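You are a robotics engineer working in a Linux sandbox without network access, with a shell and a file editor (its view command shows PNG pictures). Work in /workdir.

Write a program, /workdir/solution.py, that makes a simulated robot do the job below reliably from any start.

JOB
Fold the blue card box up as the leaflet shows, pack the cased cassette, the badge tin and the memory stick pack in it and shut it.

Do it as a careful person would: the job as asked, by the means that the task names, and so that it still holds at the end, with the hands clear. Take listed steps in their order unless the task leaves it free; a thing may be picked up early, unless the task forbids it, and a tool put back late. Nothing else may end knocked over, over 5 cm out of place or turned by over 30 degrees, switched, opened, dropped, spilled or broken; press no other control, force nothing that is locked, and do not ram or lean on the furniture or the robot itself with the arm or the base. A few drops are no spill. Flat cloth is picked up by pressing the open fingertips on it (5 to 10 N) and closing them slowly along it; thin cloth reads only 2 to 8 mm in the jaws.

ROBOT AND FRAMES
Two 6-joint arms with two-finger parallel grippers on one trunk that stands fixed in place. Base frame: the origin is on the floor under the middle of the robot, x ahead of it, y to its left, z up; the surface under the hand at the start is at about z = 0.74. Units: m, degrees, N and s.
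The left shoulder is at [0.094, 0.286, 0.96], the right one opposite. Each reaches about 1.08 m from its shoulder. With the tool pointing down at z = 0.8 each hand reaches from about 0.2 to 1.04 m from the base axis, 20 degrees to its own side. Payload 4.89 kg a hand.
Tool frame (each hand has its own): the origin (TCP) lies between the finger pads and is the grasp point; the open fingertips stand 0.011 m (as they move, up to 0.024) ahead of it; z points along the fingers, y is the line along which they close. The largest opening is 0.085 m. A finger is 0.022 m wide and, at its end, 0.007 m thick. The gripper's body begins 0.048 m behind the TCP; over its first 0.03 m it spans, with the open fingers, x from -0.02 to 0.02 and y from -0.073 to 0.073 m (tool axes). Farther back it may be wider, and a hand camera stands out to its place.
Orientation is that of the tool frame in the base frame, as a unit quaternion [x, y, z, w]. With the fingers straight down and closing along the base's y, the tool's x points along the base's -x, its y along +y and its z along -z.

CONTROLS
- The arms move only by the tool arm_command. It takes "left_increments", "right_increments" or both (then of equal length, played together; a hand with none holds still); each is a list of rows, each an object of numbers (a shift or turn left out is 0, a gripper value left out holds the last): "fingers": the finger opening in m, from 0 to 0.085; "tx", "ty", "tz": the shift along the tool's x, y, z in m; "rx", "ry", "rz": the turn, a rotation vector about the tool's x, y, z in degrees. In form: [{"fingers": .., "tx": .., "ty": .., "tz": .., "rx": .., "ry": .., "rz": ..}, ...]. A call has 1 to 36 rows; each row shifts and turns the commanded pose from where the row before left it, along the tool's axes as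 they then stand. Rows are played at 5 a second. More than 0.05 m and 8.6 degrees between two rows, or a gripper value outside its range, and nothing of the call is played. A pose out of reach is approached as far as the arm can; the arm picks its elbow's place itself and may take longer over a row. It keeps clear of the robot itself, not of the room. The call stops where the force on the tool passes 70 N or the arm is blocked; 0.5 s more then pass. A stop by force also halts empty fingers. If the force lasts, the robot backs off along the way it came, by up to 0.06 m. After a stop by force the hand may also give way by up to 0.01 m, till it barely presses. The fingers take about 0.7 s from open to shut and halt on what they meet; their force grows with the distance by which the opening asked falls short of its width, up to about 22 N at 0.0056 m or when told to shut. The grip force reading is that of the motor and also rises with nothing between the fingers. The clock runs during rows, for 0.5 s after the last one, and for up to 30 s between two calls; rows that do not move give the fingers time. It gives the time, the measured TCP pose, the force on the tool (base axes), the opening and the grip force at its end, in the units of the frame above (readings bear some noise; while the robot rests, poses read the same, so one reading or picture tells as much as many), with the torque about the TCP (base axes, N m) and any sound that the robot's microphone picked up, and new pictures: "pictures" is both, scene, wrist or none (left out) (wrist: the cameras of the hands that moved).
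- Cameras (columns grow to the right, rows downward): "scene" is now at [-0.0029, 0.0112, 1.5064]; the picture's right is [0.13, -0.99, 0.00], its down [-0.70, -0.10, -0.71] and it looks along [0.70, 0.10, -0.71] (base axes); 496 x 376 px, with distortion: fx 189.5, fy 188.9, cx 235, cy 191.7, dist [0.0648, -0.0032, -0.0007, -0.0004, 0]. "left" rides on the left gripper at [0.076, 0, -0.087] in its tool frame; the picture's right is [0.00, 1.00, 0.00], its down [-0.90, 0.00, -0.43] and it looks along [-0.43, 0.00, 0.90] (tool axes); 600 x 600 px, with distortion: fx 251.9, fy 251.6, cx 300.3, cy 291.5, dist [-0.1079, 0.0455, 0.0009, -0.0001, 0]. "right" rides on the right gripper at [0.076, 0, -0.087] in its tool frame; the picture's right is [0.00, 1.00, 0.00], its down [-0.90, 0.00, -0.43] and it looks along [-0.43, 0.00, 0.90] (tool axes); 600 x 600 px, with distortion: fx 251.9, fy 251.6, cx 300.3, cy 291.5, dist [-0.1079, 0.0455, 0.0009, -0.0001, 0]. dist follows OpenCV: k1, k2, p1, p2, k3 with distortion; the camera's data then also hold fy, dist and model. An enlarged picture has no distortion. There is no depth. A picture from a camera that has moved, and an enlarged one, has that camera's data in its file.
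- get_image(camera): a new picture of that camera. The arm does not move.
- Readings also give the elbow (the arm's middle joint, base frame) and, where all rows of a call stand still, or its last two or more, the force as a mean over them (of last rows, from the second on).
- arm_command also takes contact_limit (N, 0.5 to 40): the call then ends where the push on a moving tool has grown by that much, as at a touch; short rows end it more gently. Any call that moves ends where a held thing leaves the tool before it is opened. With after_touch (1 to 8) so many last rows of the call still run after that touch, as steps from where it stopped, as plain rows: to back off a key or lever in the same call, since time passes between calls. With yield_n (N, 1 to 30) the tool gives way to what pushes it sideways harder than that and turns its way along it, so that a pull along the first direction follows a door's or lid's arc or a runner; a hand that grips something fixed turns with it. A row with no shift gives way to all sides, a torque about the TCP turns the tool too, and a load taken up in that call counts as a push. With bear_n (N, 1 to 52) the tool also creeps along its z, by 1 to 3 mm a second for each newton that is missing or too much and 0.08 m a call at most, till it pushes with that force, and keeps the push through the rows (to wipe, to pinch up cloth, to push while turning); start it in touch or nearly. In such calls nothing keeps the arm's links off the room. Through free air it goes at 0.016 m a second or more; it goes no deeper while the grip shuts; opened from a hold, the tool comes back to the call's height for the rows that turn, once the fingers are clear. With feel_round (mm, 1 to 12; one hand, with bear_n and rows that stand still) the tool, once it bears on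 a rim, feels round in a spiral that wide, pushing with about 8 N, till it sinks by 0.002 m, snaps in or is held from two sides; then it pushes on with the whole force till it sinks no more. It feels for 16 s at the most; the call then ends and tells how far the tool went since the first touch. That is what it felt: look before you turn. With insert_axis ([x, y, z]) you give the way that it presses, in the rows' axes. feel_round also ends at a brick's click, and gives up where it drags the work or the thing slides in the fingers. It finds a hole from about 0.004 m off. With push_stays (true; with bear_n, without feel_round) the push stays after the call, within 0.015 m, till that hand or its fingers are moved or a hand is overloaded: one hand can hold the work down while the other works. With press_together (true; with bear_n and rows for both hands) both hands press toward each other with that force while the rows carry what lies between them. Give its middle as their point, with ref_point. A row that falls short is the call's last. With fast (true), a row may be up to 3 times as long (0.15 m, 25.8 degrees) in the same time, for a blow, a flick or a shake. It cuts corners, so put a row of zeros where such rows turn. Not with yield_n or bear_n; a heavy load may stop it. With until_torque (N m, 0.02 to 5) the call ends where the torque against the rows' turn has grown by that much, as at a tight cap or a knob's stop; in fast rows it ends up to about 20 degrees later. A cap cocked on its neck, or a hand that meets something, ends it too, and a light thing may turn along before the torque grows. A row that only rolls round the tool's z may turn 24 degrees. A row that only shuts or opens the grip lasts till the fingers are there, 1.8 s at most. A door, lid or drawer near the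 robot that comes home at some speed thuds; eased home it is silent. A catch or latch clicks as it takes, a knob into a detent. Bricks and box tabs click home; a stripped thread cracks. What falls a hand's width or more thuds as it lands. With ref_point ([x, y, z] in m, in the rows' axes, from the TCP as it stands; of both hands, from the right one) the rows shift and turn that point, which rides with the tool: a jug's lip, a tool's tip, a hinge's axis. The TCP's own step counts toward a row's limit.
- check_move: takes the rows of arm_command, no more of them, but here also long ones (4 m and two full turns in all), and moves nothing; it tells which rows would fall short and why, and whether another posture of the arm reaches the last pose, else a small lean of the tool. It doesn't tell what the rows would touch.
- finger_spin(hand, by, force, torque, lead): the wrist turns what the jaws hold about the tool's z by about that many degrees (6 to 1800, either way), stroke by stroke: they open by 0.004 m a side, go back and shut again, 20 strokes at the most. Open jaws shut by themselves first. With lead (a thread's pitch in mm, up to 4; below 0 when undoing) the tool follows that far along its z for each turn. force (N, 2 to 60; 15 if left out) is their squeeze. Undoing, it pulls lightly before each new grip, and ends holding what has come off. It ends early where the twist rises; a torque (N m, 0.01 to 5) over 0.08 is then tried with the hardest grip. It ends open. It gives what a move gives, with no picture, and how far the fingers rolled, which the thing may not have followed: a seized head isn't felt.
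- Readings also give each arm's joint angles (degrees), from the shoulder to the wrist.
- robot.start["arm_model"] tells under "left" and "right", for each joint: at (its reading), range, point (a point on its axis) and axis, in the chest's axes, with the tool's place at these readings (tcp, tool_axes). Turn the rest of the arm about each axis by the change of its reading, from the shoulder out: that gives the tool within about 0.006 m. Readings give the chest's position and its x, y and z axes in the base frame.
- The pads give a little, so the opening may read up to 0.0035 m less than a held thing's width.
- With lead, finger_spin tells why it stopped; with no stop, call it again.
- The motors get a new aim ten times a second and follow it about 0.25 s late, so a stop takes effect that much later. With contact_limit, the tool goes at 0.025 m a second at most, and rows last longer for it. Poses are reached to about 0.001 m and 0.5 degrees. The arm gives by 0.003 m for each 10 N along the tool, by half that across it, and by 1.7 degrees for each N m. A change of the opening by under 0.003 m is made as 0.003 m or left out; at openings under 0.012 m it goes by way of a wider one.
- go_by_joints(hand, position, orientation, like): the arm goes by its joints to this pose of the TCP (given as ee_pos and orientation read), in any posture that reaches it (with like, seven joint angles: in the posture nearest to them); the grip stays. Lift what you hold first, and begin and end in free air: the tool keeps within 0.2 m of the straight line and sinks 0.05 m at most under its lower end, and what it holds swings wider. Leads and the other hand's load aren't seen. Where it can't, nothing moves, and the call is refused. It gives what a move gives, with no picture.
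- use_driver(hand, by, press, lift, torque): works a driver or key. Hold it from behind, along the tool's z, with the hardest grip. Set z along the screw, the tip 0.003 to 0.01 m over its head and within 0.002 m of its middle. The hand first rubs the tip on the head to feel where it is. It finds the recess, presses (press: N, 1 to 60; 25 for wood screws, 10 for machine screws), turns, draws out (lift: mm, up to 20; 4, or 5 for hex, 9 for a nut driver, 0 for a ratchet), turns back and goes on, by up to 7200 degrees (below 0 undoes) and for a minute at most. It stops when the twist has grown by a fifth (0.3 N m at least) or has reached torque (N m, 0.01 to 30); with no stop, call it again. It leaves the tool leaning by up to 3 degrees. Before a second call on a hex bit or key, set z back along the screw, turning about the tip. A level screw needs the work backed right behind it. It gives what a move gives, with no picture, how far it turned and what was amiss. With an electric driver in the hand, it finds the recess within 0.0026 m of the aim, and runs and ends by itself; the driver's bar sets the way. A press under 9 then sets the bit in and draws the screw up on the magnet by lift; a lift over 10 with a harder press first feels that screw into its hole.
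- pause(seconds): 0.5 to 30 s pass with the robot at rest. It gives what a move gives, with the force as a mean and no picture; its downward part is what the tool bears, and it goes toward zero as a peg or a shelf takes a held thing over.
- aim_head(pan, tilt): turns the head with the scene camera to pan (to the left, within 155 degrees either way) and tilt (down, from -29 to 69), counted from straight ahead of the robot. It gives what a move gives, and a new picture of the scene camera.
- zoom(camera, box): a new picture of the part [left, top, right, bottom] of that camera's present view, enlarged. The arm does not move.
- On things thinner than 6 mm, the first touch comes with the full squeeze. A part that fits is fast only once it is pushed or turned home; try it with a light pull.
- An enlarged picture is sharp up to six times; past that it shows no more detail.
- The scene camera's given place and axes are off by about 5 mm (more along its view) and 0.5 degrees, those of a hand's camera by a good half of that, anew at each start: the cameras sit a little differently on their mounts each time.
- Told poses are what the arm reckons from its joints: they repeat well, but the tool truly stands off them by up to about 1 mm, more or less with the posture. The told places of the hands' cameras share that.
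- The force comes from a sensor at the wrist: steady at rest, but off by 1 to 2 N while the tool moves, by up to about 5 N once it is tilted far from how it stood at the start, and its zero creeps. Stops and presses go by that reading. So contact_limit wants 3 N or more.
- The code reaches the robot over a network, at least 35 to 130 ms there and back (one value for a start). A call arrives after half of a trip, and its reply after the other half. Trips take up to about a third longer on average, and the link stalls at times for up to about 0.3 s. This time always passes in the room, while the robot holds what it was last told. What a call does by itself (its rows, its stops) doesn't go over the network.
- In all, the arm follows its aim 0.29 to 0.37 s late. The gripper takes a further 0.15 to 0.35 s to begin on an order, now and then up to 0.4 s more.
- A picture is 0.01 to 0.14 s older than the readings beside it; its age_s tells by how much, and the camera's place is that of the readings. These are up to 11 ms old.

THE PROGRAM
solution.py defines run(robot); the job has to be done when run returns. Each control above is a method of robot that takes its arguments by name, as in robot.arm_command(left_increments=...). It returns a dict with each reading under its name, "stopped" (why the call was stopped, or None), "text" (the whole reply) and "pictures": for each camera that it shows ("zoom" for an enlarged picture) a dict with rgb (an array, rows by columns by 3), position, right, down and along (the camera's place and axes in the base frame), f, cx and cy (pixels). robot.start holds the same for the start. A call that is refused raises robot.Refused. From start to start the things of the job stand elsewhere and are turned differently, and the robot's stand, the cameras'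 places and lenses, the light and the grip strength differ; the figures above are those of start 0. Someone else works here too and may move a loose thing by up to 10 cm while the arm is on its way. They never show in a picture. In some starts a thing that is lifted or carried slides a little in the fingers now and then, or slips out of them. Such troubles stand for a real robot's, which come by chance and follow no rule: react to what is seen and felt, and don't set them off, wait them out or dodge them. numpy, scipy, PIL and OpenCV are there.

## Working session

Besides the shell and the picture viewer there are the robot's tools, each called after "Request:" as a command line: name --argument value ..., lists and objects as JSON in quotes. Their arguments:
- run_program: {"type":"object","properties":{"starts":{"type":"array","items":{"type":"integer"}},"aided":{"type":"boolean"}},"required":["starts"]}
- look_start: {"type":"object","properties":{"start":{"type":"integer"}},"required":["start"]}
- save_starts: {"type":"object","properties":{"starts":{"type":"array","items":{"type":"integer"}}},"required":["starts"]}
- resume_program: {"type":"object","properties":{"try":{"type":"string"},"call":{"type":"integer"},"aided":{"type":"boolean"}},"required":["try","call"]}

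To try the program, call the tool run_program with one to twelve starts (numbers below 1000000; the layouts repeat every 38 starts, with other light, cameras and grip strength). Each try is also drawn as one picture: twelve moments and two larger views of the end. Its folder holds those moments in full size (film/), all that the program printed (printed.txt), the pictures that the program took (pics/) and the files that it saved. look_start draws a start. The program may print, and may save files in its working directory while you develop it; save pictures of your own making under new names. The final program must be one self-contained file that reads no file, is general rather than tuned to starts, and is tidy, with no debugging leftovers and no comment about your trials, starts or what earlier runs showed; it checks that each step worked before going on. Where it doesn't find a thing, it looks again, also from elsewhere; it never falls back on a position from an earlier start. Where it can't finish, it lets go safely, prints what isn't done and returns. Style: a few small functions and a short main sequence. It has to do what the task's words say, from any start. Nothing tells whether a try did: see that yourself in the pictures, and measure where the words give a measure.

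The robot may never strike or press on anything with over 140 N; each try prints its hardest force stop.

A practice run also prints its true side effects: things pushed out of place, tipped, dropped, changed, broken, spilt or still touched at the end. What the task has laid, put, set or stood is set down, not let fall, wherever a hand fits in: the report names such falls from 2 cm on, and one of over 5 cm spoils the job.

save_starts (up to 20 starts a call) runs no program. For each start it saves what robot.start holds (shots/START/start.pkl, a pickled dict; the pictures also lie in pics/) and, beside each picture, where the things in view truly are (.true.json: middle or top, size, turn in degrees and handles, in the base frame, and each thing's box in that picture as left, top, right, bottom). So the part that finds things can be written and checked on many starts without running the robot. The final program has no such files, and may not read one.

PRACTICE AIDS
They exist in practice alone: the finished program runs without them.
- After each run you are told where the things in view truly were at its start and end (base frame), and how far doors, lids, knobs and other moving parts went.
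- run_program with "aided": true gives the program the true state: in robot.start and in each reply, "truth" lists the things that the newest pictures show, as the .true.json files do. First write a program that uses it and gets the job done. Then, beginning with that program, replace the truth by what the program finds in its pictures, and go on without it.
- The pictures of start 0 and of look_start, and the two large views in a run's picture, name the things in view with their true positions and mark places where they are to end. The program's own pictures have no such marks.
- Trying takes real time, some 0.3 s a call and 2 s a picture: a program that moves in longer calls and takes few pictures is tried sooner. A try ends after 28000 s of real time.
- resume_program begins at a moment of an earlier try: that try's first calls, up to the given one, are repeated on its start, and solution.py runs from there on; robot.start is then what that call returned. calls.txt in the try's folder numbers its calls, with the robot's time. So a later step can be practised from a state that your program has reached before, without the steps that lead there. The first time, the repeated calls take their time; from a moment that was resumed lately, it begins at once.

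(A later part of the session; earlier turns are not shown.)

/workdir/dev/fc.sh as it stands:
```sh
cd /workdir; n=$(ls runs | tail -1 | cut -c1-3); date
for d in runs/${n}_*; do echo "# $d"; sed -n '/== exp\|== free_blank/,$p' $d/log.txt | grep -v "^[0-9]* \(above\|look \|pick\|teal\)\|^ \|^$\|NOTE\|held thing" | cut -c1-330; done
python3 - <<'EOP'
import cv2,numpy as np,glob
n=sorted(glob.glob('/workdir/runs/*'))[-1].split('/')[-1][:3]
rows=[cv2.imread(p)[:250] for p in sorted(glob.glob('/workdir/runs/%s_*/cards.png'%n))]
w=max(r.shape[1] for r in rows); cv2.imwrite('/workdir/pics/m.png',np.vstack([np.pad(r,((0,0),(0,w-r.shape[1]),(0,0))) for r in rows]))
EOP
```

Request:
run_program --starts '[47,85,123,51,89,127]' --aided false

```text
start 47: the program ran to its end; ended at 225 s after 124 calls; force stops 0; side effects: none; picture: runs/092_start47/film.png
truly, at the start (base frame, m): blue card box middle [0.646, -0.172, 0.742], turned 162.0 degrees; cased cassette middle [0.687, 0.114, 0.775], turned -18.0 degrees; blue card box inside top [0.645, -0.174, 0.744], turned 162.0 degrees; badge tin middle [0.476, 0.132, 0.749], turned -93.0 degrees; memory stick pack middle [0.803, 0.103, 0.748], turned 52.0 degrees; cover nut middle [0.654, 0.39, 0.855], turned -90.0 degrees; head cover middle [0.654, 0.39, 0.827], turned -90.0 degrees; tape echo mix knob middle [0.6, 0.306, 0.778], turned to 135.0 degrees (shut 0.0, open 270.0); tape echo repeat knob middle [0.6, 0.348, 0.778], turned to 135.0 degrees (shut 0.0, open 270.0); tape echo middle [0.689, 0.39, 0.8], turned -90.0 degrees; tape echo time knob middle [0.6, 0.39, 0.778], turned to 135.0 degrees (shut 0.0, open 270.0); blue card box left lid wing middle [0.687, -0.393, 0.743], turned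 to -0.0 degrees (shut 90.0, open 0.0); teal t-shirt middle [0.674, -0.508, 0.767], its own corners (two of the hem, then the upper outer ends) [[0.62, -0.531, 0.746], [0.646, -0.484, 0.742], [0.684, -0.541, 0.741], [0.672, -0.361, 0.748]], the middle of its top edge [0.715, -0.47, 0.742], 20% lying open; blue card box lid middle [0.585, -0.356, 0.743], turned to -0.0 degrees (shut 90.0, open 0.0); blue card box left back ear middle [0.727, -0.303, 0.743], turned to -0.0 degrees (shut 90.0, open 0.0); blue card box back wall middle [0.614, -0.266, 0.743], turned to 0.1 degrees (shut 90.0, open 0.0)
truly, at the end (base frame, m): blue card box middle [0.599, -0.187, 0.742], turned 173.0 degrees; cased cassette middle [0.687, 0.114, 0.775], turned -18.0 degrees; blue card box inside top [0.599, -0.189, 0.743], turned 173.0 degrees; badge tin middle [0.476, 0.132, 0.749], turned -93.0 degrees; memory stick pack middle [0.803, 0.103, 0.748], turned 52.0 degrees; blue card box right lid wing middle [0.469, -0.369, 0.747], turned to 1.0 degrees (shut 90.0, open 0.0); blue card box lid flap middle [0.567, -0.468, 0.751], turned to 0.9 degrees (shut 90.0, open 0.0); cover nut middle [0.654, 0.39, 0.855], turned -90.0 degrees; tape echo time knob middle [0.6, 0.39, 0.778], turned to 135.0 degrees (shut 0.0, open 270.0); blue card box right back ear middle [0.47, -0.271, 0.743], turned to 0.5 degrees (shut 90.0, open 0.0); cracked pinch roller middle [0.59, 0.58, 0.747], turned -90.0 degrees; head cover middle [0.654, 0.39, 0.827], turned -90.0 degrees; blue card box lid middle [0.577, -0.379, 0.747], turned to 1.3 degrees (shut 90.0, open 0.0); tape echo repeat knob middle [0.6, 0.348, 0.778], turned to 135.0 degrees (shut 0.0, open 270.0); tape echo mix knob middle [0.6, 0.306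, 0.778], turned to 135.0 degrees (shut 0.0, open 270.0)
truly, parts that move: tape echo mix knob turns from 0 (shut) to 270 (open) degrees: 135 at the start, 135 to 135 on the way, 135 at the end; tape echo repeat knob turns from 0 (shut) to 270 (open) degrees: 135 at the start, 135 to 135 on the way, 135 at the end; tape echo time knob turns from 0 (shut) to 270 (open) degrees: 135 at the start, 135 to 135 on the way, 135 at the end; blue card box left lid wing turns from 90 (shut) to 0 (open) degrees: -0 at the start, -1.3 to 0.8 on the way, -1.2 at the end; blue card box lid turns from 90 (shut) to 0 (open) degrees: -0 at the start, -0 to 1.6 on the way, 1.3 at the end; blue card box left back ear turns from 90 (shut) to 0 (open) degrees: -0 at the start, -0 to 1.2 on the way, 0.6 at the end; blue card box back wall turns from 90 (shut) to 0 (open) degrees: 0.1 at the start, -0.2 to 2.7 on the way, 1 at the end; blue card box right lid wing turns from 90 (shut) to 0 (open) degrees: -0 at the start, -0 to 2.4 on the way, 1 at the end

start 85: the program ran to its end; ended at 136 s after 81 calls; force stops 0; side effects: merch tee was pushed out of place; set box left dust is still touched; set box right side is still touched; picture: runs/092_start85/film.png
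truly, at the start (base frame, m): blue card box middle [0.646, -0.173, 0.742], turned 162.0 degrees; cased cassette middle [0.687, 0.114, 0.775], turned -18.0 degrees; blue card box inside top [0.645, -0.174, 0.744], turned 162.0 degrees; badge tin middle [0.476, 0.132, 0.749], turned -93.0 degrees; memory stick pack middle [0.803, 0.102, 0.748], turned 52.0 degrees; cover nut middle [0.654, 0.39, 0.855], turned -90.0 degrees; head cover middle [0.654, 0.39, 0.827], turned -90.0 degrees; blue card box left lid wing middle [0.687, -0.393, 0.743], turned to -0.0 degrees (shut 90.0, open 0.0); teal t-shirt middle [0.674, -0.508, 0.767], its own corners (two of the hem, then the upper outer ends) [[0.62, -0.531, 0.746], [0.645, -0.484, 0.742], [0.684, -0.542, 0.741], [0.672, -0.362, 0.748]], the middle of its top edge [0.714, -0.47, 0.742], 20% lying open; tape echo mix knob middle [0.6, 0.306, 0.778], turned to 135.0 degrees (shut 0.0, open 270.0); blue card box left back ear middle [0.727, -0.304, 0.743], turned to -0.0 degrees (shut 90.0, open 0.0); tape echo repeat knob middle [0.6, 0.348, 0.778], turned to 135.0 degrees (shut 0.0, open 270.0); blue card box lid middle [0.585, -0.356, 0.743], turned to -0.0 degrees (shut 90.0, open 0.0); tape echo middle [0.689, 0.39, 0.8], turned -90.0 degrees; tape echo time knob middle [0.6, 0.39, 0.778], turned to 135.0 degrees (shut 0.0, open 270.0); blue card box back wall middle [0.614, -0.267, 0.743], turned to 0.1 degrees (shut 90.0, open 0.0)
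truly, at the end (base frame, m): blue card box middle [0.266, -0.334, 0.806], turned -151.0 degrees; cased cassette middle [0.687, 0.114, 0.775], turned -18.0 degrees; blue card box inside top [0.265, -0.334, 0.808], turned -151.0 degrees; badge tin middle [0.476, 0.132, 0.749], turned -93.0 degrees; memory stick pack middle [0.803, 0.102, 0.748], turned 52.0 degrees; blue card box left lid wing middle [0.316, -0.422, 1.002], turned to -33.4 degrees (shut 90.0, open 0.0); blue card box lid flap middle [0.211, -0.51, 1.015], turned to -0.9 degrees (shut 90.0, open 0.0); blue card box lid middle [0.233, -0.458, 0.946], turned to -5.1 degrees (shut 90.0, open 0.0); blue card box left back ear middle [0.35, -0.361, 0.932], turned to 1.1 degrees (shut 90.0, open 0.0); blue card box back wall middle [0.257, -0.405, 0.872], turned to 24.3 degrees (shut 90.0, open 0.0); blue card box right lid wing middle [0.152, -0.505, 0.889], turned to -0.0 degrees (shut 90.0, open 0.0); teal t-shirt middle [0.242, -0.493, 0.794], its own corners (two of the hem, then the upper outer ends) [[0.234, -0.459, 0.718], [0.208, -0.51, 0.543], [0.274, -0.48, 0.591], [0.273, -0.476, 1.066]], the middle of its top edge [0.285, -0.514, 0.813], 11% lying open; blue card box right back ear middle [0.177, -0.46, 0.803], turned to -1.3 degrees (shut 90.0, open 0.0); blue card box left side middle [0.353, -0.284, 0.87], turned to 0.8 degrees (shut 90.0, open 0.0); blue card box right side middle [0.179, -0.383, 0.742], turned to -1.0 degrees (shut 90.0, open 0.0); blue card box left front ear middle [0.355, -0.205, 0.807], turned to 0.9 degrees (shut 90.0, open 0.0)
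truly, parts that move: blue card box left lid wing turns from 90 (shut) to 0 (open) degrees: -0 at the start, -33.4 to 9 on the way, -33.4 at the end; tape echo mix knob turns from 0 (shut) to 270 (open) degrees: 135 at the start, 135 to 135 on the way, 135 at the end; blue card box left back ear turns from 90 (shut) to 0 (open) degrees: -0 at the start, -0 to 1.2 on the way, 1.1 at the end; tape echo repeat knob turns from 0 (shut) to 270 (open) degrees: 135 at the start, 135 to 135 on the way, 135 at the end; blue card box lid turns from 90 (shut) to 0 (open) degrees: -0 at the start, -5.2 to 2.5 on the way, -5.1 at the end; tape echo time knob turns from 0 (shut) to 270 (open) degrees: 135 at the start, 135 to 135 on the way, 135 at the end; blue card box back wall turns from 90 (shut) to 0 (open) degrees: 0.1 at the start, -0.2 to 38.1 on the way, 24.3 at the end; blue card box right lid wing turns from 90 (shut) to 0 (open) degrees: -0 at the start, -0 to -0 on the way, -0 at the end

start 123: the program ran to its end; ended at 237 s after 118 calls; force stops 0; side effects: none; picture: runs/092_start123/film.png
truly, at the start (base frame, m): blue card box middle [0.646, -0.173, 0.742], turned 162.0 degrees; cased cassette middle [0.687, 0.114, 0.775], turned -18.0 degrees; blue card box inside top [0.645, -0.174, 0.744], turned 162.0 degrees; badge tin middle [0.476, 0.132, 0.749], turned -93.0 degrees; memory stick pack middle [0.803, 0.102, 0.748], turned 52.0 degrees; cover nut middle [0.654, 0.39, 0.855], turned -90.0 degrees; head cover middle [0.654, 0.39, 0.827], turned -90.0 degrees; tape echo mix knob middle [0.6, 0.306, 0.778], turned to 135.0 degrees (shut 0.0, open 270.0); tape echo repeat knob middle [0.6, 0.348, 0.778], turned to 135.0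 degrees (shut 0.0, open 270.0); blue card box left back ear middle [0.727, -0.304, 0.743], turned to -0.0 degrees (shut 90.0, open 0.0); tape echo middle [0.689, 0.39, 0.8], turned -90.0 degrees; blue card box back wall middle [0.614, -0.267, 0.743], turned to 0.1 degrees (shut 90.0, open 0.0); tape echo time knob middle [0.6, 0.39, 0.778], turned to 135.0 degrees (shut 0.0, open 270.0); blue card box left lid wing middle [0.687, -0.393, 0.743], turned to -0.0 degrees (shut 90.0, open 0.0); blue card box lid middle [0.585, -0.356, 0.743], turned to -0.0 degrees (shut 90.0, open 0.0); blue card box left side middle [0.759, -0.21, 0.743], turned to -0.0 degrees (shut 90.0, open 0.0)
truly, at the end (base frame, m): blue card box middle [0.63, -0.125, 0.742], turned 168.0 degrees; cased cassette middle [0.687, 0.114, 0.775], turned -18.0 degrees; blue card box inside top [0.63, -0.126, 0.743], turned 168.0 degrees; badge tin middle [0.476, 0.132, 0.749], turned -93.0 degrees; memory stick pack middle [0.803, 0.102, 0.748], turned 52.0 degrees; blue card box right lid wing middle [0.482, -0.293, 0.745], turned to -0.0 degrees (shut 90.0, open 0.0); blue card box lid flap middle [0.57, -0.401, 0.748], turned to -0.0 degrees (shut 90.0, open 0.0); cover nut middle [0.654, 0.39, 0.855], turned -90.0 degrees; tape echo time knob middle [0.6, 0.39, 0.778], turned to 135.0 degrees (shut 0.0, open 270.0); cracked pinch roller middle [0.59, 0.58, 0.747], turned -90.0 degrees; head cover middle [0.654, 0.39, 0.827], turned -90.0 degrees; tape echo repeat knob middle [0.6, 0.348, 0.778], turned to 135.0 degrees (shut 0.0, open 270.0); tape echo mix knob middle [0.6, 0.306, 0.778], turned to 135.0 degrees (shut 0.0, open 270.0)
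truly, parts that move: tape echo mix knob turns from 0 (shut) to 270 (open) degrees: 135 at the start, 135 to 135 on the way, 135 at the end; tape echo repeat knob turns from 0 (shut) to 270 (open) degrees: 135 at the start, 135 to 135 on the way, 135 at the end; blue card box left back ear turns from 90 (shut) to 0 (open) degrees: -0 at the start, -0 to 0.4 on the way, 0.4 at the end; blue card box back wall turns from 90 (shut) to 0 (open) degrees: 0.1 at the start, -0.2 to 1 on the way, 0.8 at the end; tape echo time knob turns from 0 (shut) to 270 (open) degrees: 135 at the start, 135 to 135 on the way, 135 at the end; blue card box left lid wing turns from 90 (shut) to 0 (open) degrees: -0 at the start, -0.9 to 1.4 on the way, 0.6 at the end; blue card box lid turns from 90 (shut) to 0 (open) degrees: -0 at the start, -0 to 2.6 on the way, 0.9 at the end; blue card box left side turns from 90 (shut) to 0 (open) degrees: -0 at the start, -0 to 0.9 on the way, 0.7 at the end

start 51: the program ran to its end; ended at 287 s after 158 calls; force stops 0; side effects: none; picture: runs/092_start51/film.png
truly, at the start (base frame, m): blue card box middle [0.71, -0.218, 0.742], turned 168.0 degrees; cased cassette middle [0.746, 0.009, 0.775], turned 5.0 degrees; blue card box inside top [0.71, -0.22, 0.743], turned 168.0 degrees; badge tin middle [0.646, 0.147, 0.749], turned -53.0 degrees; memory stick pack middle [0.881, 0.025, 0.748], turned -119.0 degrees; blue card box back wall middle [0.69, -0.315, 0.742], turned to 0.4 degrees (shut 90.0, open 0.0); blue card box right back ear middle [0.574, -0.291, 0.742], turned to -0.0 degrees (shut 90.0, open 0.0); cover nut middle [0.704, 0.34, 0.855], turned -90.0 degrees; blue card box lid middle [0.671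, -0.408, 0.743], turned to 0.3 degrees (shut 90.0, open 0.0); blue card box right side middle [0.593, -0.194, 0.742], turned to -0.0 degrees (shut 90.0, open 0.0); blue card box right lid wing middle [0.563, -0.388, 0.743], turned to -0.0 degrees (shut 90.0, open 0.0); tape echo mix knob middle [0.65, 0.256, 0.778], turned to 135.0 degrees (shut 0.0, open 270.0); head cover middle [0.704, 0.34, 0.827], turned -90.0 degrees; tape echo repeat knob middle [0.65, 0.298, 0.778], turned to 135.0 degrees (shut 0.0, open 270.0); blue card box left back ear middle [0.806, -0.339, 0.742], turned to -0.0 degrees (shut 90.0, open 0.0); tape echo time knob middle [0.65, 0.34, 0.778], turned to 135.0 degrees (shut 0.0, open 270.0)
truly, at the end (base frame, m): blue card box middle [0.687, -0.186, 0.742], turned 174.0 degrees; cased cassette middle [0.745, 0.017, 0.775], turned -2.0 degrees; blue card box inside top [0.686, -0.188, 0.743], turned 174.0 degrees; badge tin middle [0.646, 0.147, 0.749], turned -53.0 degrees; memory stick pack middle [0.881, 0.025, 0.748], turned -119.0 degrees; blue card box right lid wing middle [0.557, -0.369, 0.743], turned to 1.1 degrees (shut 90.0, open 0.0)
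truly, parts that move: blue card box back wall turns from 90 (shut) to 0 (open) degrees: 0.4 at the start, -1.2 to 1.8 on the way, 0.2 at the end; blue card box right back ear turns from 90 (shut) to 0 (open) degrees: -0 at the start, -0 to 1.4 on the way, 1 at the end; blue card box lid turns from 90 (shut) to 0 (open) degrees: 0.3 at the start, -2.4 to 1 on the way, 0.6 at the end; blue card box right side turns from 90 (shut) to 0 (open) degrees: -0 at the start, -0 to 2 on the way, 1 at the end; blue card box right lid wing turns from 90 (shut) to 0 (open) degrees: -0 at the start, -0.2 to 2.4 on the way, 1.1 at the end; tape echo mix knob turns from 0 (shut) to 270 (open) degrees: 135 at the start, 135 to 135 on the way, 135 at the end; tape echo repeat knob turns from 0 (shut) to 270 (open) degrees: 135 at the start, 135 to 135 on the way, 135 at the end; blue card box left back ear turns from 90 (shut) to 0 (open) degrees: -0 at the start, -0 to 1.1 on the way, 0.6 at the end

start 89: the program ran to its end; ended at 91 s after 46 calls; force stops 1, the hardest at 70 N; side effects: set box lid is still touched; set box flap is still touched; set box right dust is still touched; picture: runs/092_start89/film.png
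truly, at the start (base frame, m): blue card box middle [0.71, -0.218, 0.742], turned 168.0 degrees; cased cassette middle [0.746, 0.009, 0.775], turned 5.0 degrees; blue card box inside top [0.71, -0.22, 0.743], turned 168.0 degrees; badge tin middle [0.646, 0.147, 0.749], turned -53.0 degrees; memory stick pack middle [0.881, 0.025, 0.748], turned -119.0 degrees; cover nut middle [0.704, 0.34, 0.855], turned -90.0 degrees; head cover middle [0.704, 0.34, 0.827], turned -90.0 degrees; tape echo middle [0.739, 0.34, 0.8], turned -90.0 degrees; tape echo repeat knob middle [0.65, 0.298, 0.778], turned to 135.0 degrees (shut 0.0, open 270.0); tape echo mix knob middle [0.65, 0.256, 0.778], turned to 135.0 degrees (shut 0.0, open 270.0); tape echo time knob middle [0.65, 0.34, 0.778], turned to 135.0 degrees (shut 0.0, open 270.0); blue card box lid middle [0.671, -0.407, 0.743], turned to 0.3 degrees (shut 90.0, open 0.0); blue card box right lid wing middle [0.564, -0.388, 0.743], turned to -0.0 degrees (shut 90.0, open 0.0); blue card box back wall middle [0.69, -0.315, 0.742], turned to 0.4 degrees (shut 90.0, open 0.0); blue card box right back ear middle [0.574, -0.29, 0.742], turned to -0.0 degrees (shut 90.0, open 0.0); blue card box lid flap middle [0.653, -0.495, 0.745], turned to -0.1 degrees (shut 90.0, open 0.0)
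truly, at the end (base frame, m): blue card box middle [0.7, -0.184, 0.745], turned 170.0 degrees; cased cassette middle [0.746, 0.009, 0.775], turned 5.0 degrees; blue card box inside top [0.7, -0.186, 0.747], turned 170.0 degrees; memory stick pack middle [0.881, 0.025, 0.748], turned -119.0 degrees; blue card box right lid wing middle [0.56, -0.359, 0.742], turned to 1.8 degrees (shut 90.0, open 0.0); blue card box lid flap middle [0.652, -0.463, 0.745], turned to 1.6 degrees (shut 90.0, open 0.0); blue card box lid middle [0.668, -0.375, 0.745], turned to 0.6 degrees (shut 90.0, open 0.0); blue card box right back ear middle [0.566, -0.261, 0.742], turned to 0.4 degrees (shut 90.0, open 0.0); teal t-shirt middle [0.719, -0.542, 0.763], its own corners (two of the hem, then the upper outer ends) [[0.668, -0.573, 0.745], [0.691, -0.531, 0.742], [0.733, -0.588, 0.741], [0.696, -0.386, 0.755]], the middle of its top edge [0.762, -0.496, 0.742], 24% lying open; blue card box left lid wing middle [0.775, -0.396, 0.748], turned to 0.0 degrees (shut 90.0, open 0.0); blue card box back wall middle [0.684, -0.282, 0.745], turned to -0.7 degrees (shut 90.0, open 0.0); blue card box right side middle [0.583, -0.164, 0.742], turned to 1.3 degrees (shut 90.0, open 0.0); blue card box left back ear middle [0.801, -0.302, 0.749], turned to 0.2 degrees (shut 90.0, open 0.0); blue card box left side middle [0.818, -0.204, 0.749], turned to 0.1 degrees (shut 90.0, open 0.0); blue card box right front ear middle [0.6, -0.064, 0.742], turned to 0.4 degrees (shut 90.0, open 0.0); blue card box front wall middle [0.717, -0.086, 0.745], turned to 0.2 degrees (shut 90.0, open 0.0)
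truly, parts that move: tape echo repeat knob turns from 0 (shut) to 270 (open) degrees: 135 at the start, 135 to 135 on the way, 135 at the end; tape echo mix knob turns from 0 (shut) to 270 (open) degrees: 135 at the start, 135 to 135 on the way, 135 at the end; tape echo time knob turns from 0 (shut) to 270 (open) degrees: 135 at the start, 135 to 135 on the way, 135 at the end; blue card box lid turns from 90 (shut) to 0 (open) degrees: 0.3 at the start, 0.1 to 0.7 on the way, 0.6 at the end; blue card box right lid wing turns from 90 (shut) to 0 (open) degrees: -0 at the start, -0 to 1.8 on the way, 1.8 at the end; blue card box back wall turns from 90 (shut) to 0 (open) degrees: 0.4 at the start, -1 to 0.7 on the way, -0.7 at the end; blue card box right back ear turns from 90 (shut) to 0 (open) degrees: -0 at the start, -0 to 0.4 on the way, 0.4 at the end; blue card box lid flap turns from 90 (shut) to 0 (open) degrees: -0.1 at the start, -0.1 to 1.6 on the way, 1.6 at the end

start 127: the program ran to its end; ended at 274 s after 139 calls; force stops 0; side effects: none; picture: runs/092_start127/film.png
truly, at the start (base frame, m): blue card box middle [0.71, -0.218, 0.742], turned 168.0 degrees; cased cassette middle [0.746, 0.009, 0.775], turned 5.0 degrees; blue card box inside top [0.71, -0.22, 0.743], turned 168.0 degrees; badge tin middle [0.646, 0.147, 0.749], turned -53.0 degrees; memory stick pack middle [0.881, 0.025, 0.748], turned -119.0 degrees; cover nut middle [0.704, 0.34, 0.855], turned -90.0 degrees; head cover middle [0.704, 0.34, 0.827], turned -90.0 degrees; tape echo mix knob middle [0.65, 0.256, 0.778], turned to 135.0 degrees (shut 0.0, open 270.0); blue card box lid middle [0.671, -0.408, 0.743], turned to 0.3 degrees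 (shut 90.0, open 0.0); blue card box lid flap middle [0.653, -0.495, 0.745], turned to -0.1 degrees (shut 90.0, open 0.0); tape echo repeat knob middle [0.65, 0.298, 0.778], turned to 135.0 degrees (shut 0.0, open 270.0); teal t-shirt middle [0.724, -0.558, 0.767], its own corners (two of the hem, then the upper outer ends) [[0.67, -0.581, 0.746], [0.695, -0.534, 0.742], [0.734, -0.592, 0.741], [0.722, -0.412, 0.748]], the middle of its top edge [0.764, -0.52, 0.742], 20% lying open; blue card box right lid wing middle [0.563, -0.388, 0.743], turned to -0.0 degrees (shut 90.0, open 0.0); tape echo time knob middle [0.65, 0.34, 0.778], turned to 135.0 degrees (shut 0.0, open 270.0); blue card box left lid wing middle [0.777, -0.433, 0.743], turned to -0.0 degrees (shut 90.0, open 0.0); blue card box back wall middle [0.69, -0.315, 0.742], turned to 0.4 degrees (shut 90.0, open 0.0)
truly, at the end (base frame, m): blue card box middle [0.654, -0.195, 0.741], turned 178.0 degrees; cased cassette middle [0.745, 0.012, 0.775], turned 2.0 degrees; blue card box inside top [0.654, -0.197, 0.743], turned 178.0 degrees; badge tin middle [0.646, 0.147, 0.749], turned -53.0 degrees; memory stick pack middle [0.881, 0.025, 0.748], turned -119.0 degrees; blue card box right lid wing middle [0.539, -0.388, 0.744], turned to 1.0 degrees (shut 90.0, open 0.0); blue card box right back ear middle [0.532, -0.29, 0.742], turned to 0.5 degrees (shut 90.0, open 0.0)
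truly, parts that move: tape echo mix knob turns from 0 (shut) to 270 (open) degrees: 135 at the start, 135 to 135 on the way, 135 at the end; blue card box lid turns from 90 (shut) to 0 (open) degrees: 0.3 at the start, 0 to 1 on the way, 0.8 at the end; blue card box lid flap turns from 90 (shut) to 0 (open) degrees: -0.1 at the start, -0.1 to 5 on the way, 1 at the end; tape echo repeat knob turns from 0 (shut) to 270 (open) degrees: 135 at the start, 135 to 135 on the way, 135 at the end; blue card box right lid wing turns from 90 (shut) to 0 (open) degrees: -0 at the start, -0 to 2.4 on the way, 1 at the end; tape echo time knob turns from 0 (shut) to 270 (open) degrees: 135 at the start, 135 to 135 on the way, 135 at the end; blue card box left lid wing turns from 90 (shut) to 0 (open) degrees: -0 at the start, -2.7 to -0 on the way, -1 at the end; blue card box back wall turns from 90 (shut) to 0 (open) degrees: 0.4 at the start, -0.3 to 0.8 on the way, 0.8 at the end
```

```bash
bash /workdir/dev/fc.sh
```

```text
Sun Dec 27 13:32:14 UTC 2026
# runs/092_start123
23 == exp t=43
23 variant C
25 caught 850 [-88.6 238.9]
25 look* 644.9,-173.3,-198.3
30 drag [-20.4  51.1] 0
37 caught 783 [-87.4 245.7]
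37 look* 632.0,-120.9,-195.0
72 stroke left wing 7:1 14:2 21:2 28:4 35:3 42:4 49:4 56:4 63:5 70:6 77:7 84:5 91:11 98:17 105:26 112:34 w31 119:38 w38 w35 w30 126:38 w37 w37 w 3.5 L [ -1.8 -21.8  39. ]
83 caught 115 [-95.5 271.1]
83 look* 640.1,-128.3,-198.7
95 stroke left wing 7:4 w 4.8 L [ 1.2 -2.3  4.2]
106 caught 237 [-80.5 278.9]
106 look* 641.7,-124.1,-198.3
110 drag [-20.4  51.1] 0
117 caught 318 [-69.5 285.3]
117 look* 629.9,-126.2,-191.9
118 done t=237
# runs/092_start127
23 == exp t=45
23 variant C
25 caught 1047 [-54.2 259.5]
25 look* 709.7,-218.0,-192.3
29 drag [-18.3  51.9] 0
36 caught 992 [-50.9 261.7]
36 look* 700.7,-182.2,-190.9
71 stroke flap 7:6 14:6 21:7 28:7 35:10 42:11 49:13 56:15 63:18 70:21 77:20 84:19 91:20 98:20 105:13 112:18 119:20 126:23 133:26 140:28 w26 147:30 w 8.8 L [15.3 -4.2 36.2]
82 caught 650 [-65.6 265.8]
82 look* 673.7,-208.0,-185.8
110 stroke flap 7:7 14:8 21:7 28:9 35:8 42:8 49:5 56:7 63:7 70:8 77:7 84:7 91:6 98:7 105:5 112:5 w 1.7 L [-1.7  6.3 42.7]
121 caught 711 [-61.  267.3]
121 look* 664.8,-237.2,-184.6
121 unreachable flap
127 caught 716 [-61.2 267.1]
127 look* 664.7,-237.4,-184.6
130 drag [-18.3  51.9] 0
138 caught 671 [-61.9 268.2]
138 look* 654.6,-194.9,-182.3
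139 done t=274
# runs/092_start47
23 == exp t=42
23 variant A
25 caught 816 [-88.3 239.5]
25 look* 645.1,-172.2,-198.4
30 drag [-20.4  51.1] 0
37 caught 816 [-87.7 242.1]
37 look* 631.0,-147.8,-195.8
49 scrape left wing -101:0/-1 L [1.8 1.3 4.4]
58 caught 807 [-89.  241.6]
58 look* 625.3,-171.2,-195.7
82 scrape flap -75:11/20 -65:10/18 -55:10/18 -45:13/21 -35:16/22 -25:14/19 -15:20/22 -5:24/22 5:36/24 15:27/24 25:13/14 35:17/13 45:19/14 L [16.2 -5.3 34.7]
91 caught 329 [-99.2 246.2]
91 look* 619.0,-177.8,-194.1
103 scrape left wing -101:-0/1 L [1.3 0.6 4. ]
112 caught 281 [-106.   240.3]
112 look* 610.0,-229.9,-191.7
115 drag [-20.4  51.1] 0
123 caught 354 [-95.  243.4]
123 look* 599.6,-187.5,-186.2
124 done t=224
# runs/092_start51
23 == exp t=45
23 variant A
25 caught 1041 [-53.8 260.1]
25 look* 710.8,-218.6,-191.8
29 drag [-19.   51.6] 0
36 caught 981 [-50.8 262. ]
36 look* 703.0,-192.5,-190.7
63 scrape flap -110:11/19 -100:13/19 -90:12/19 -80:12/18 -70:13/20 -60:7/19 -50:11/22 -40:14/17 -30:23/22 -20:27/27 -10:6/15 -0:8/16 10:8/16 20:9/16 30:7/12 40:15/14 L [ 9.8 -3.5 37.8]
72 caught 414 [-84.2 265.7]
72 look* 692.1,-184.0,-185.6
100 scrape flap -110:12/20 -100:12/20 -90:11/18 -80:11/20 -70:10/18 -60:10/18 -50:7/18 -40:8/15 -30:13/25 -20:7/14 -10:11/18 -0:14/20 10:15/19 20:16/16 30:13/14 40:11/15 L [ 4.   2.3 38.7]
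109 caught 70 [-68.2 288.5]
109 look* 682.5,-167.8,-180.6
137 scrape flap -110:11/17 -100:10/16 -90:11/19 -80:11/18 -70:11/17 -60:11/18 -50:11/18 -40:13/20 -30:12/20 -20:12/19 -10:11/17 -0:11/18 10:10/17 20:15/18 30:10/17 40:12/18 L [ 3.1  2.4 38.3]
146 caught 592 [-70.2 275.1]
146 look* 698.3,-208.6,-184.3
150 drag [-19.   51.6] 0
157 caught 326 [-86.  270.7]
157 look* 687.8,-186.2,-186.4
158 done t=287
# runs/092_start85
23 == exp t=46
23 variant B
25 caught 814 [-88.2 238.4]
25 look* 645.5,-172.6,-198.4
29 drag [-20.5  51. ] 0
36 caught 782 [-88.4 243.5]
36 look* 634.9,-133.1,-195.6
62 scrape left wing -101:14/26 -91:16/26 -81:16/27 -71:17/29 -61:19/32 -51:19/29 -41:21/31 -31:24/31 -21:25/30 -11:30/30 -1:36/34 9:26/32 19:18/9 29:38/28 39:46/28 L [ -5.2 -20.1  36. ]
69 LOOK FAILED 0.00 666.9,14.9,-225.6
73 LOOK FAILED 0.06 302.9,-297.1,-132.0
77 LOOK FAILED 0.05 262.9,-273.1,-126.0
81 LOOK FAILED 0.06 318.9,-317.1,-132.0
81 FAILED Traceback (most recent call last):
<run_path>.Trouble: the box is not to be seen in the shape that it should have
81 FAILED in exp Trouble('the box is not to be seen in the shape that it should have')
# runs/092_start89
23 == exp t=46
23 variant B
25 caught 1044 [-53.5 259.5]
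25 look* 709.9,-218.3,-191.7
29 drag [-19.3  51.5] 0
36 caught 1008 [-50.6 261.3]
36 look* 700.3,-184.7,-190.3
46   STOP stopped in row 3 (right hand): the force on the tool passed its limit at 70 N (the reading
46 FAILED ^^^^^^^^^^^^^^^^^^^^^^^^^^^^^^^^^^^^^^^^^^^^^^^^^^^^^^^^^^^^^^^^^^^^^^^^^^^^^^^^^^^^
<run_path>.Trouble: an arm was stopped: stopped in row 3 (right hand): the force on the tool passed its limit at 70 N (the readings are from after the stop); the commanded pose is now the measured one
46 FAILED in exp Trouble('an arm was stopped: stopped in row 3 (right hand): the force on the tool passed its limit at 70 N (the readings are from after the stop); the commanded pose is now the measured one')
```

View /workdir/pics/m.png

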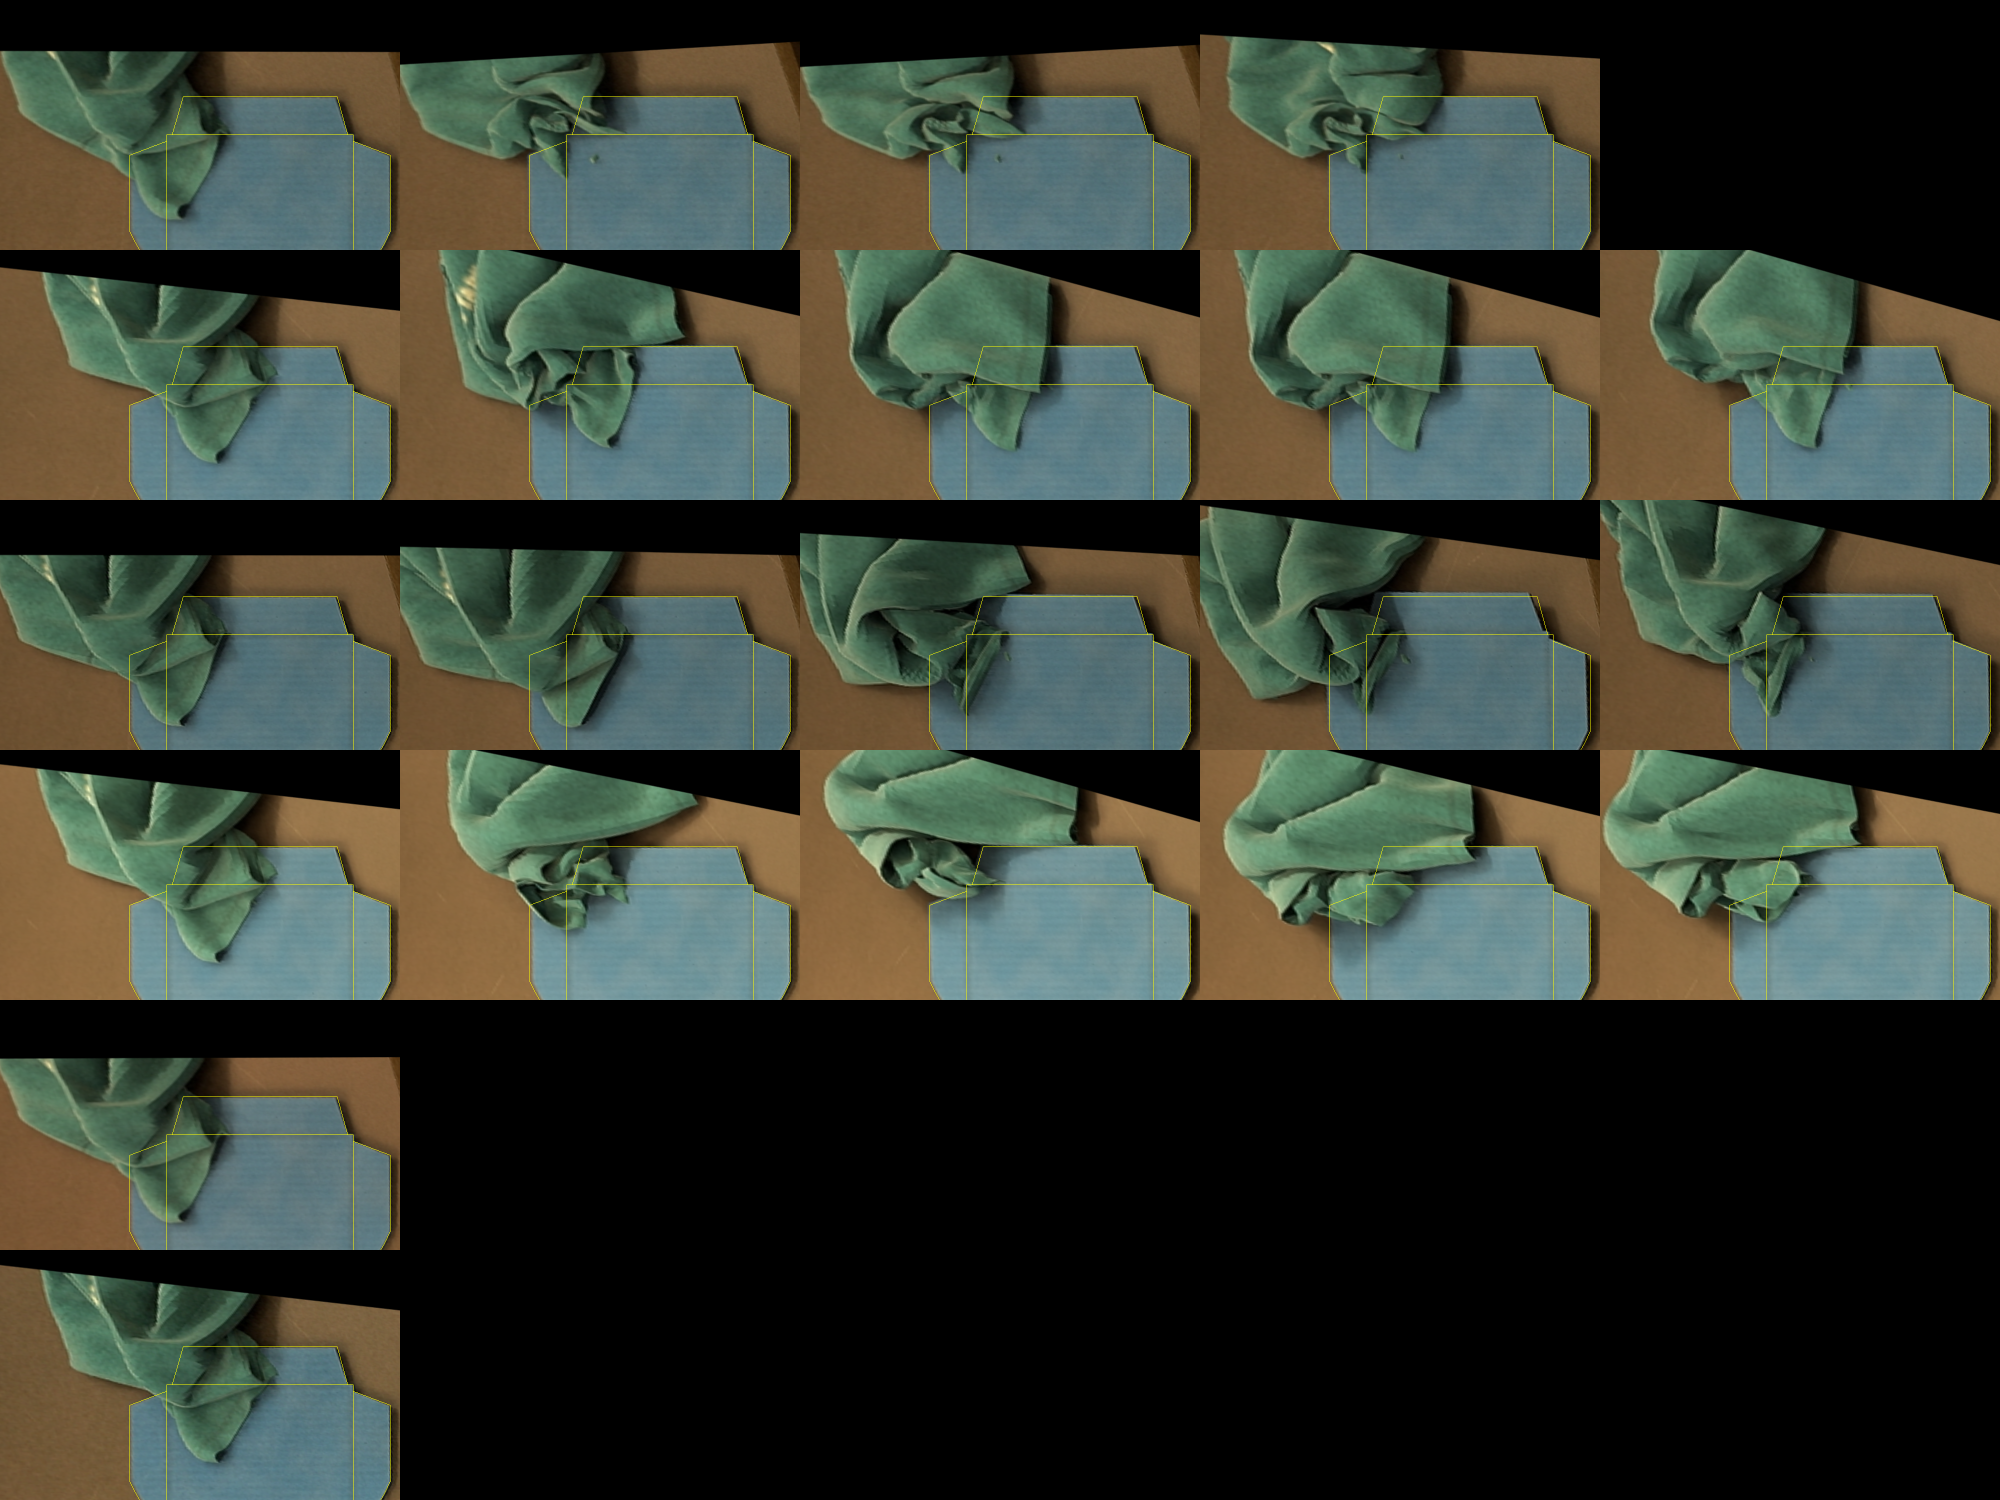

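```bash
cd /workdir; grep "above\|pick\|drag" runs/089_start48/log.txt | cut -c1-150 | sed -n '1,60p' | awk '{print}' | tail -34
```

```text
40 above cased 0.78 (109, 17, 70) [754.8  18.8] -25 T (array([753.,  20., 775.]), -26.0, 90) 
44 above cased 0.81 (109, 17, 70) [754.   19.5] -25 T (array([753.,  20., 775.]), -26.0, 90) 
48 pick True w17.3
57 above badge 0.93 (51, 51, 18) [547.8 115.5] 0 T (array([546., 116., 749.]), -11.0, 0) 
61 above badge 0.93 (51, 51, 18) [547.8 115.5] 0 T (array([546., 116., 749.]), -11.0, 0) 
65 pick False w68.8
70 above memor 0.90 (78, 34, 17) [674.5 126.8] -12 T (array([674., 127., 748.]), -12.0, 0) 
74 above memor 0.90 (78, 34, 17) [674.5 126.8] -13 T (array([674., 127., 748.]), -12.0, 0) 
78 pick True w33.3
89 above cased 0.78 (109, 17, 70) [491.5 436.5] 0 T (array([490., 437., 775.]), 0.0, 90) 
93 above badge 0.93 (51, 51, 18) [565.8 201.8] 0 T (array([564., 202., 749.]), -10.0, 0) 
97 above badge 0.92 (51, 51, 18) [565. 201.] 0 T (array([564., 202., 749.]), -10.0, 0) 
101 pick True w50.4
110 above memor 0.85 (78, 34, 17) [492.2 256.5] 0 T (array([491., 257., 748.]), 0.0, 0) 
116 above cased 0.78 (109, 17, 70) [492.2 436.5] 0 T (array([490., 437., 775.]), 0.0, 90) 
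120 above badge 0.89 (51, 51, 18) [492.2 353.2] 0 T (array([491., 355., 749.]), -10.0, 0) 
124 above memor 0.85 (78, 34, 17) [492.2 256.5] 0 T (array([491., 257., 748.]), 0.0, 0) 
128 drag [-13.   53.5] 0
145 above cased 0.77 (109, 17, 70) [492.2 436.5] 0 T (array([490., 437., 775.]), 0.0, 90) 
149 above badge 0.88 (51, 51, 18) [492.2 354. ] 0 T (array([491., 355., 749.]), -10.0, 0) 
153 above memor 0.85 (78, 34, 17) [493.  256.5] 0 T (array([491., 257., 748.]), 0.0, 0) 
157 drag [-11.3  53.8] 0
212 above cased 0.77 (109, 17, 70) [492.2 436.5] 0 T (array([490., 437., 775.]), 0.0, 90) 
216 above badge 0.90 (51, 51, 18) [492.2 353.2] 0 T (array([491., 355., 749.]), -10.0, 0) 
220 above memor 0.85 (78, 34, 17) [492.2 256.5] 0 T (array([491., 257., 748.]), 0.0, 0) 
224 above memor 0.84 (78, 34, 17) [493.  256.5] 0 T (array([491., 257., 748.]), 0.0, 0) 
228 pick True w33.6
239 above cased 0.83 (109, 70, 17) [490.8 481.5] 1 T (array([489., 482., 748.]), 0.0, 0) 
243 above badge 0.89 (51, 51, 18) [492.2 354. ] 0 T (array([491., 355., 749.]), -10.0, 0) 
247 above memor 0.80 (78, 34, 17) [491.5 555.8] 0 T (array([490., 556., 748.]), 0.0, 0) 
250 drag [-15.1  52.9] 0
```

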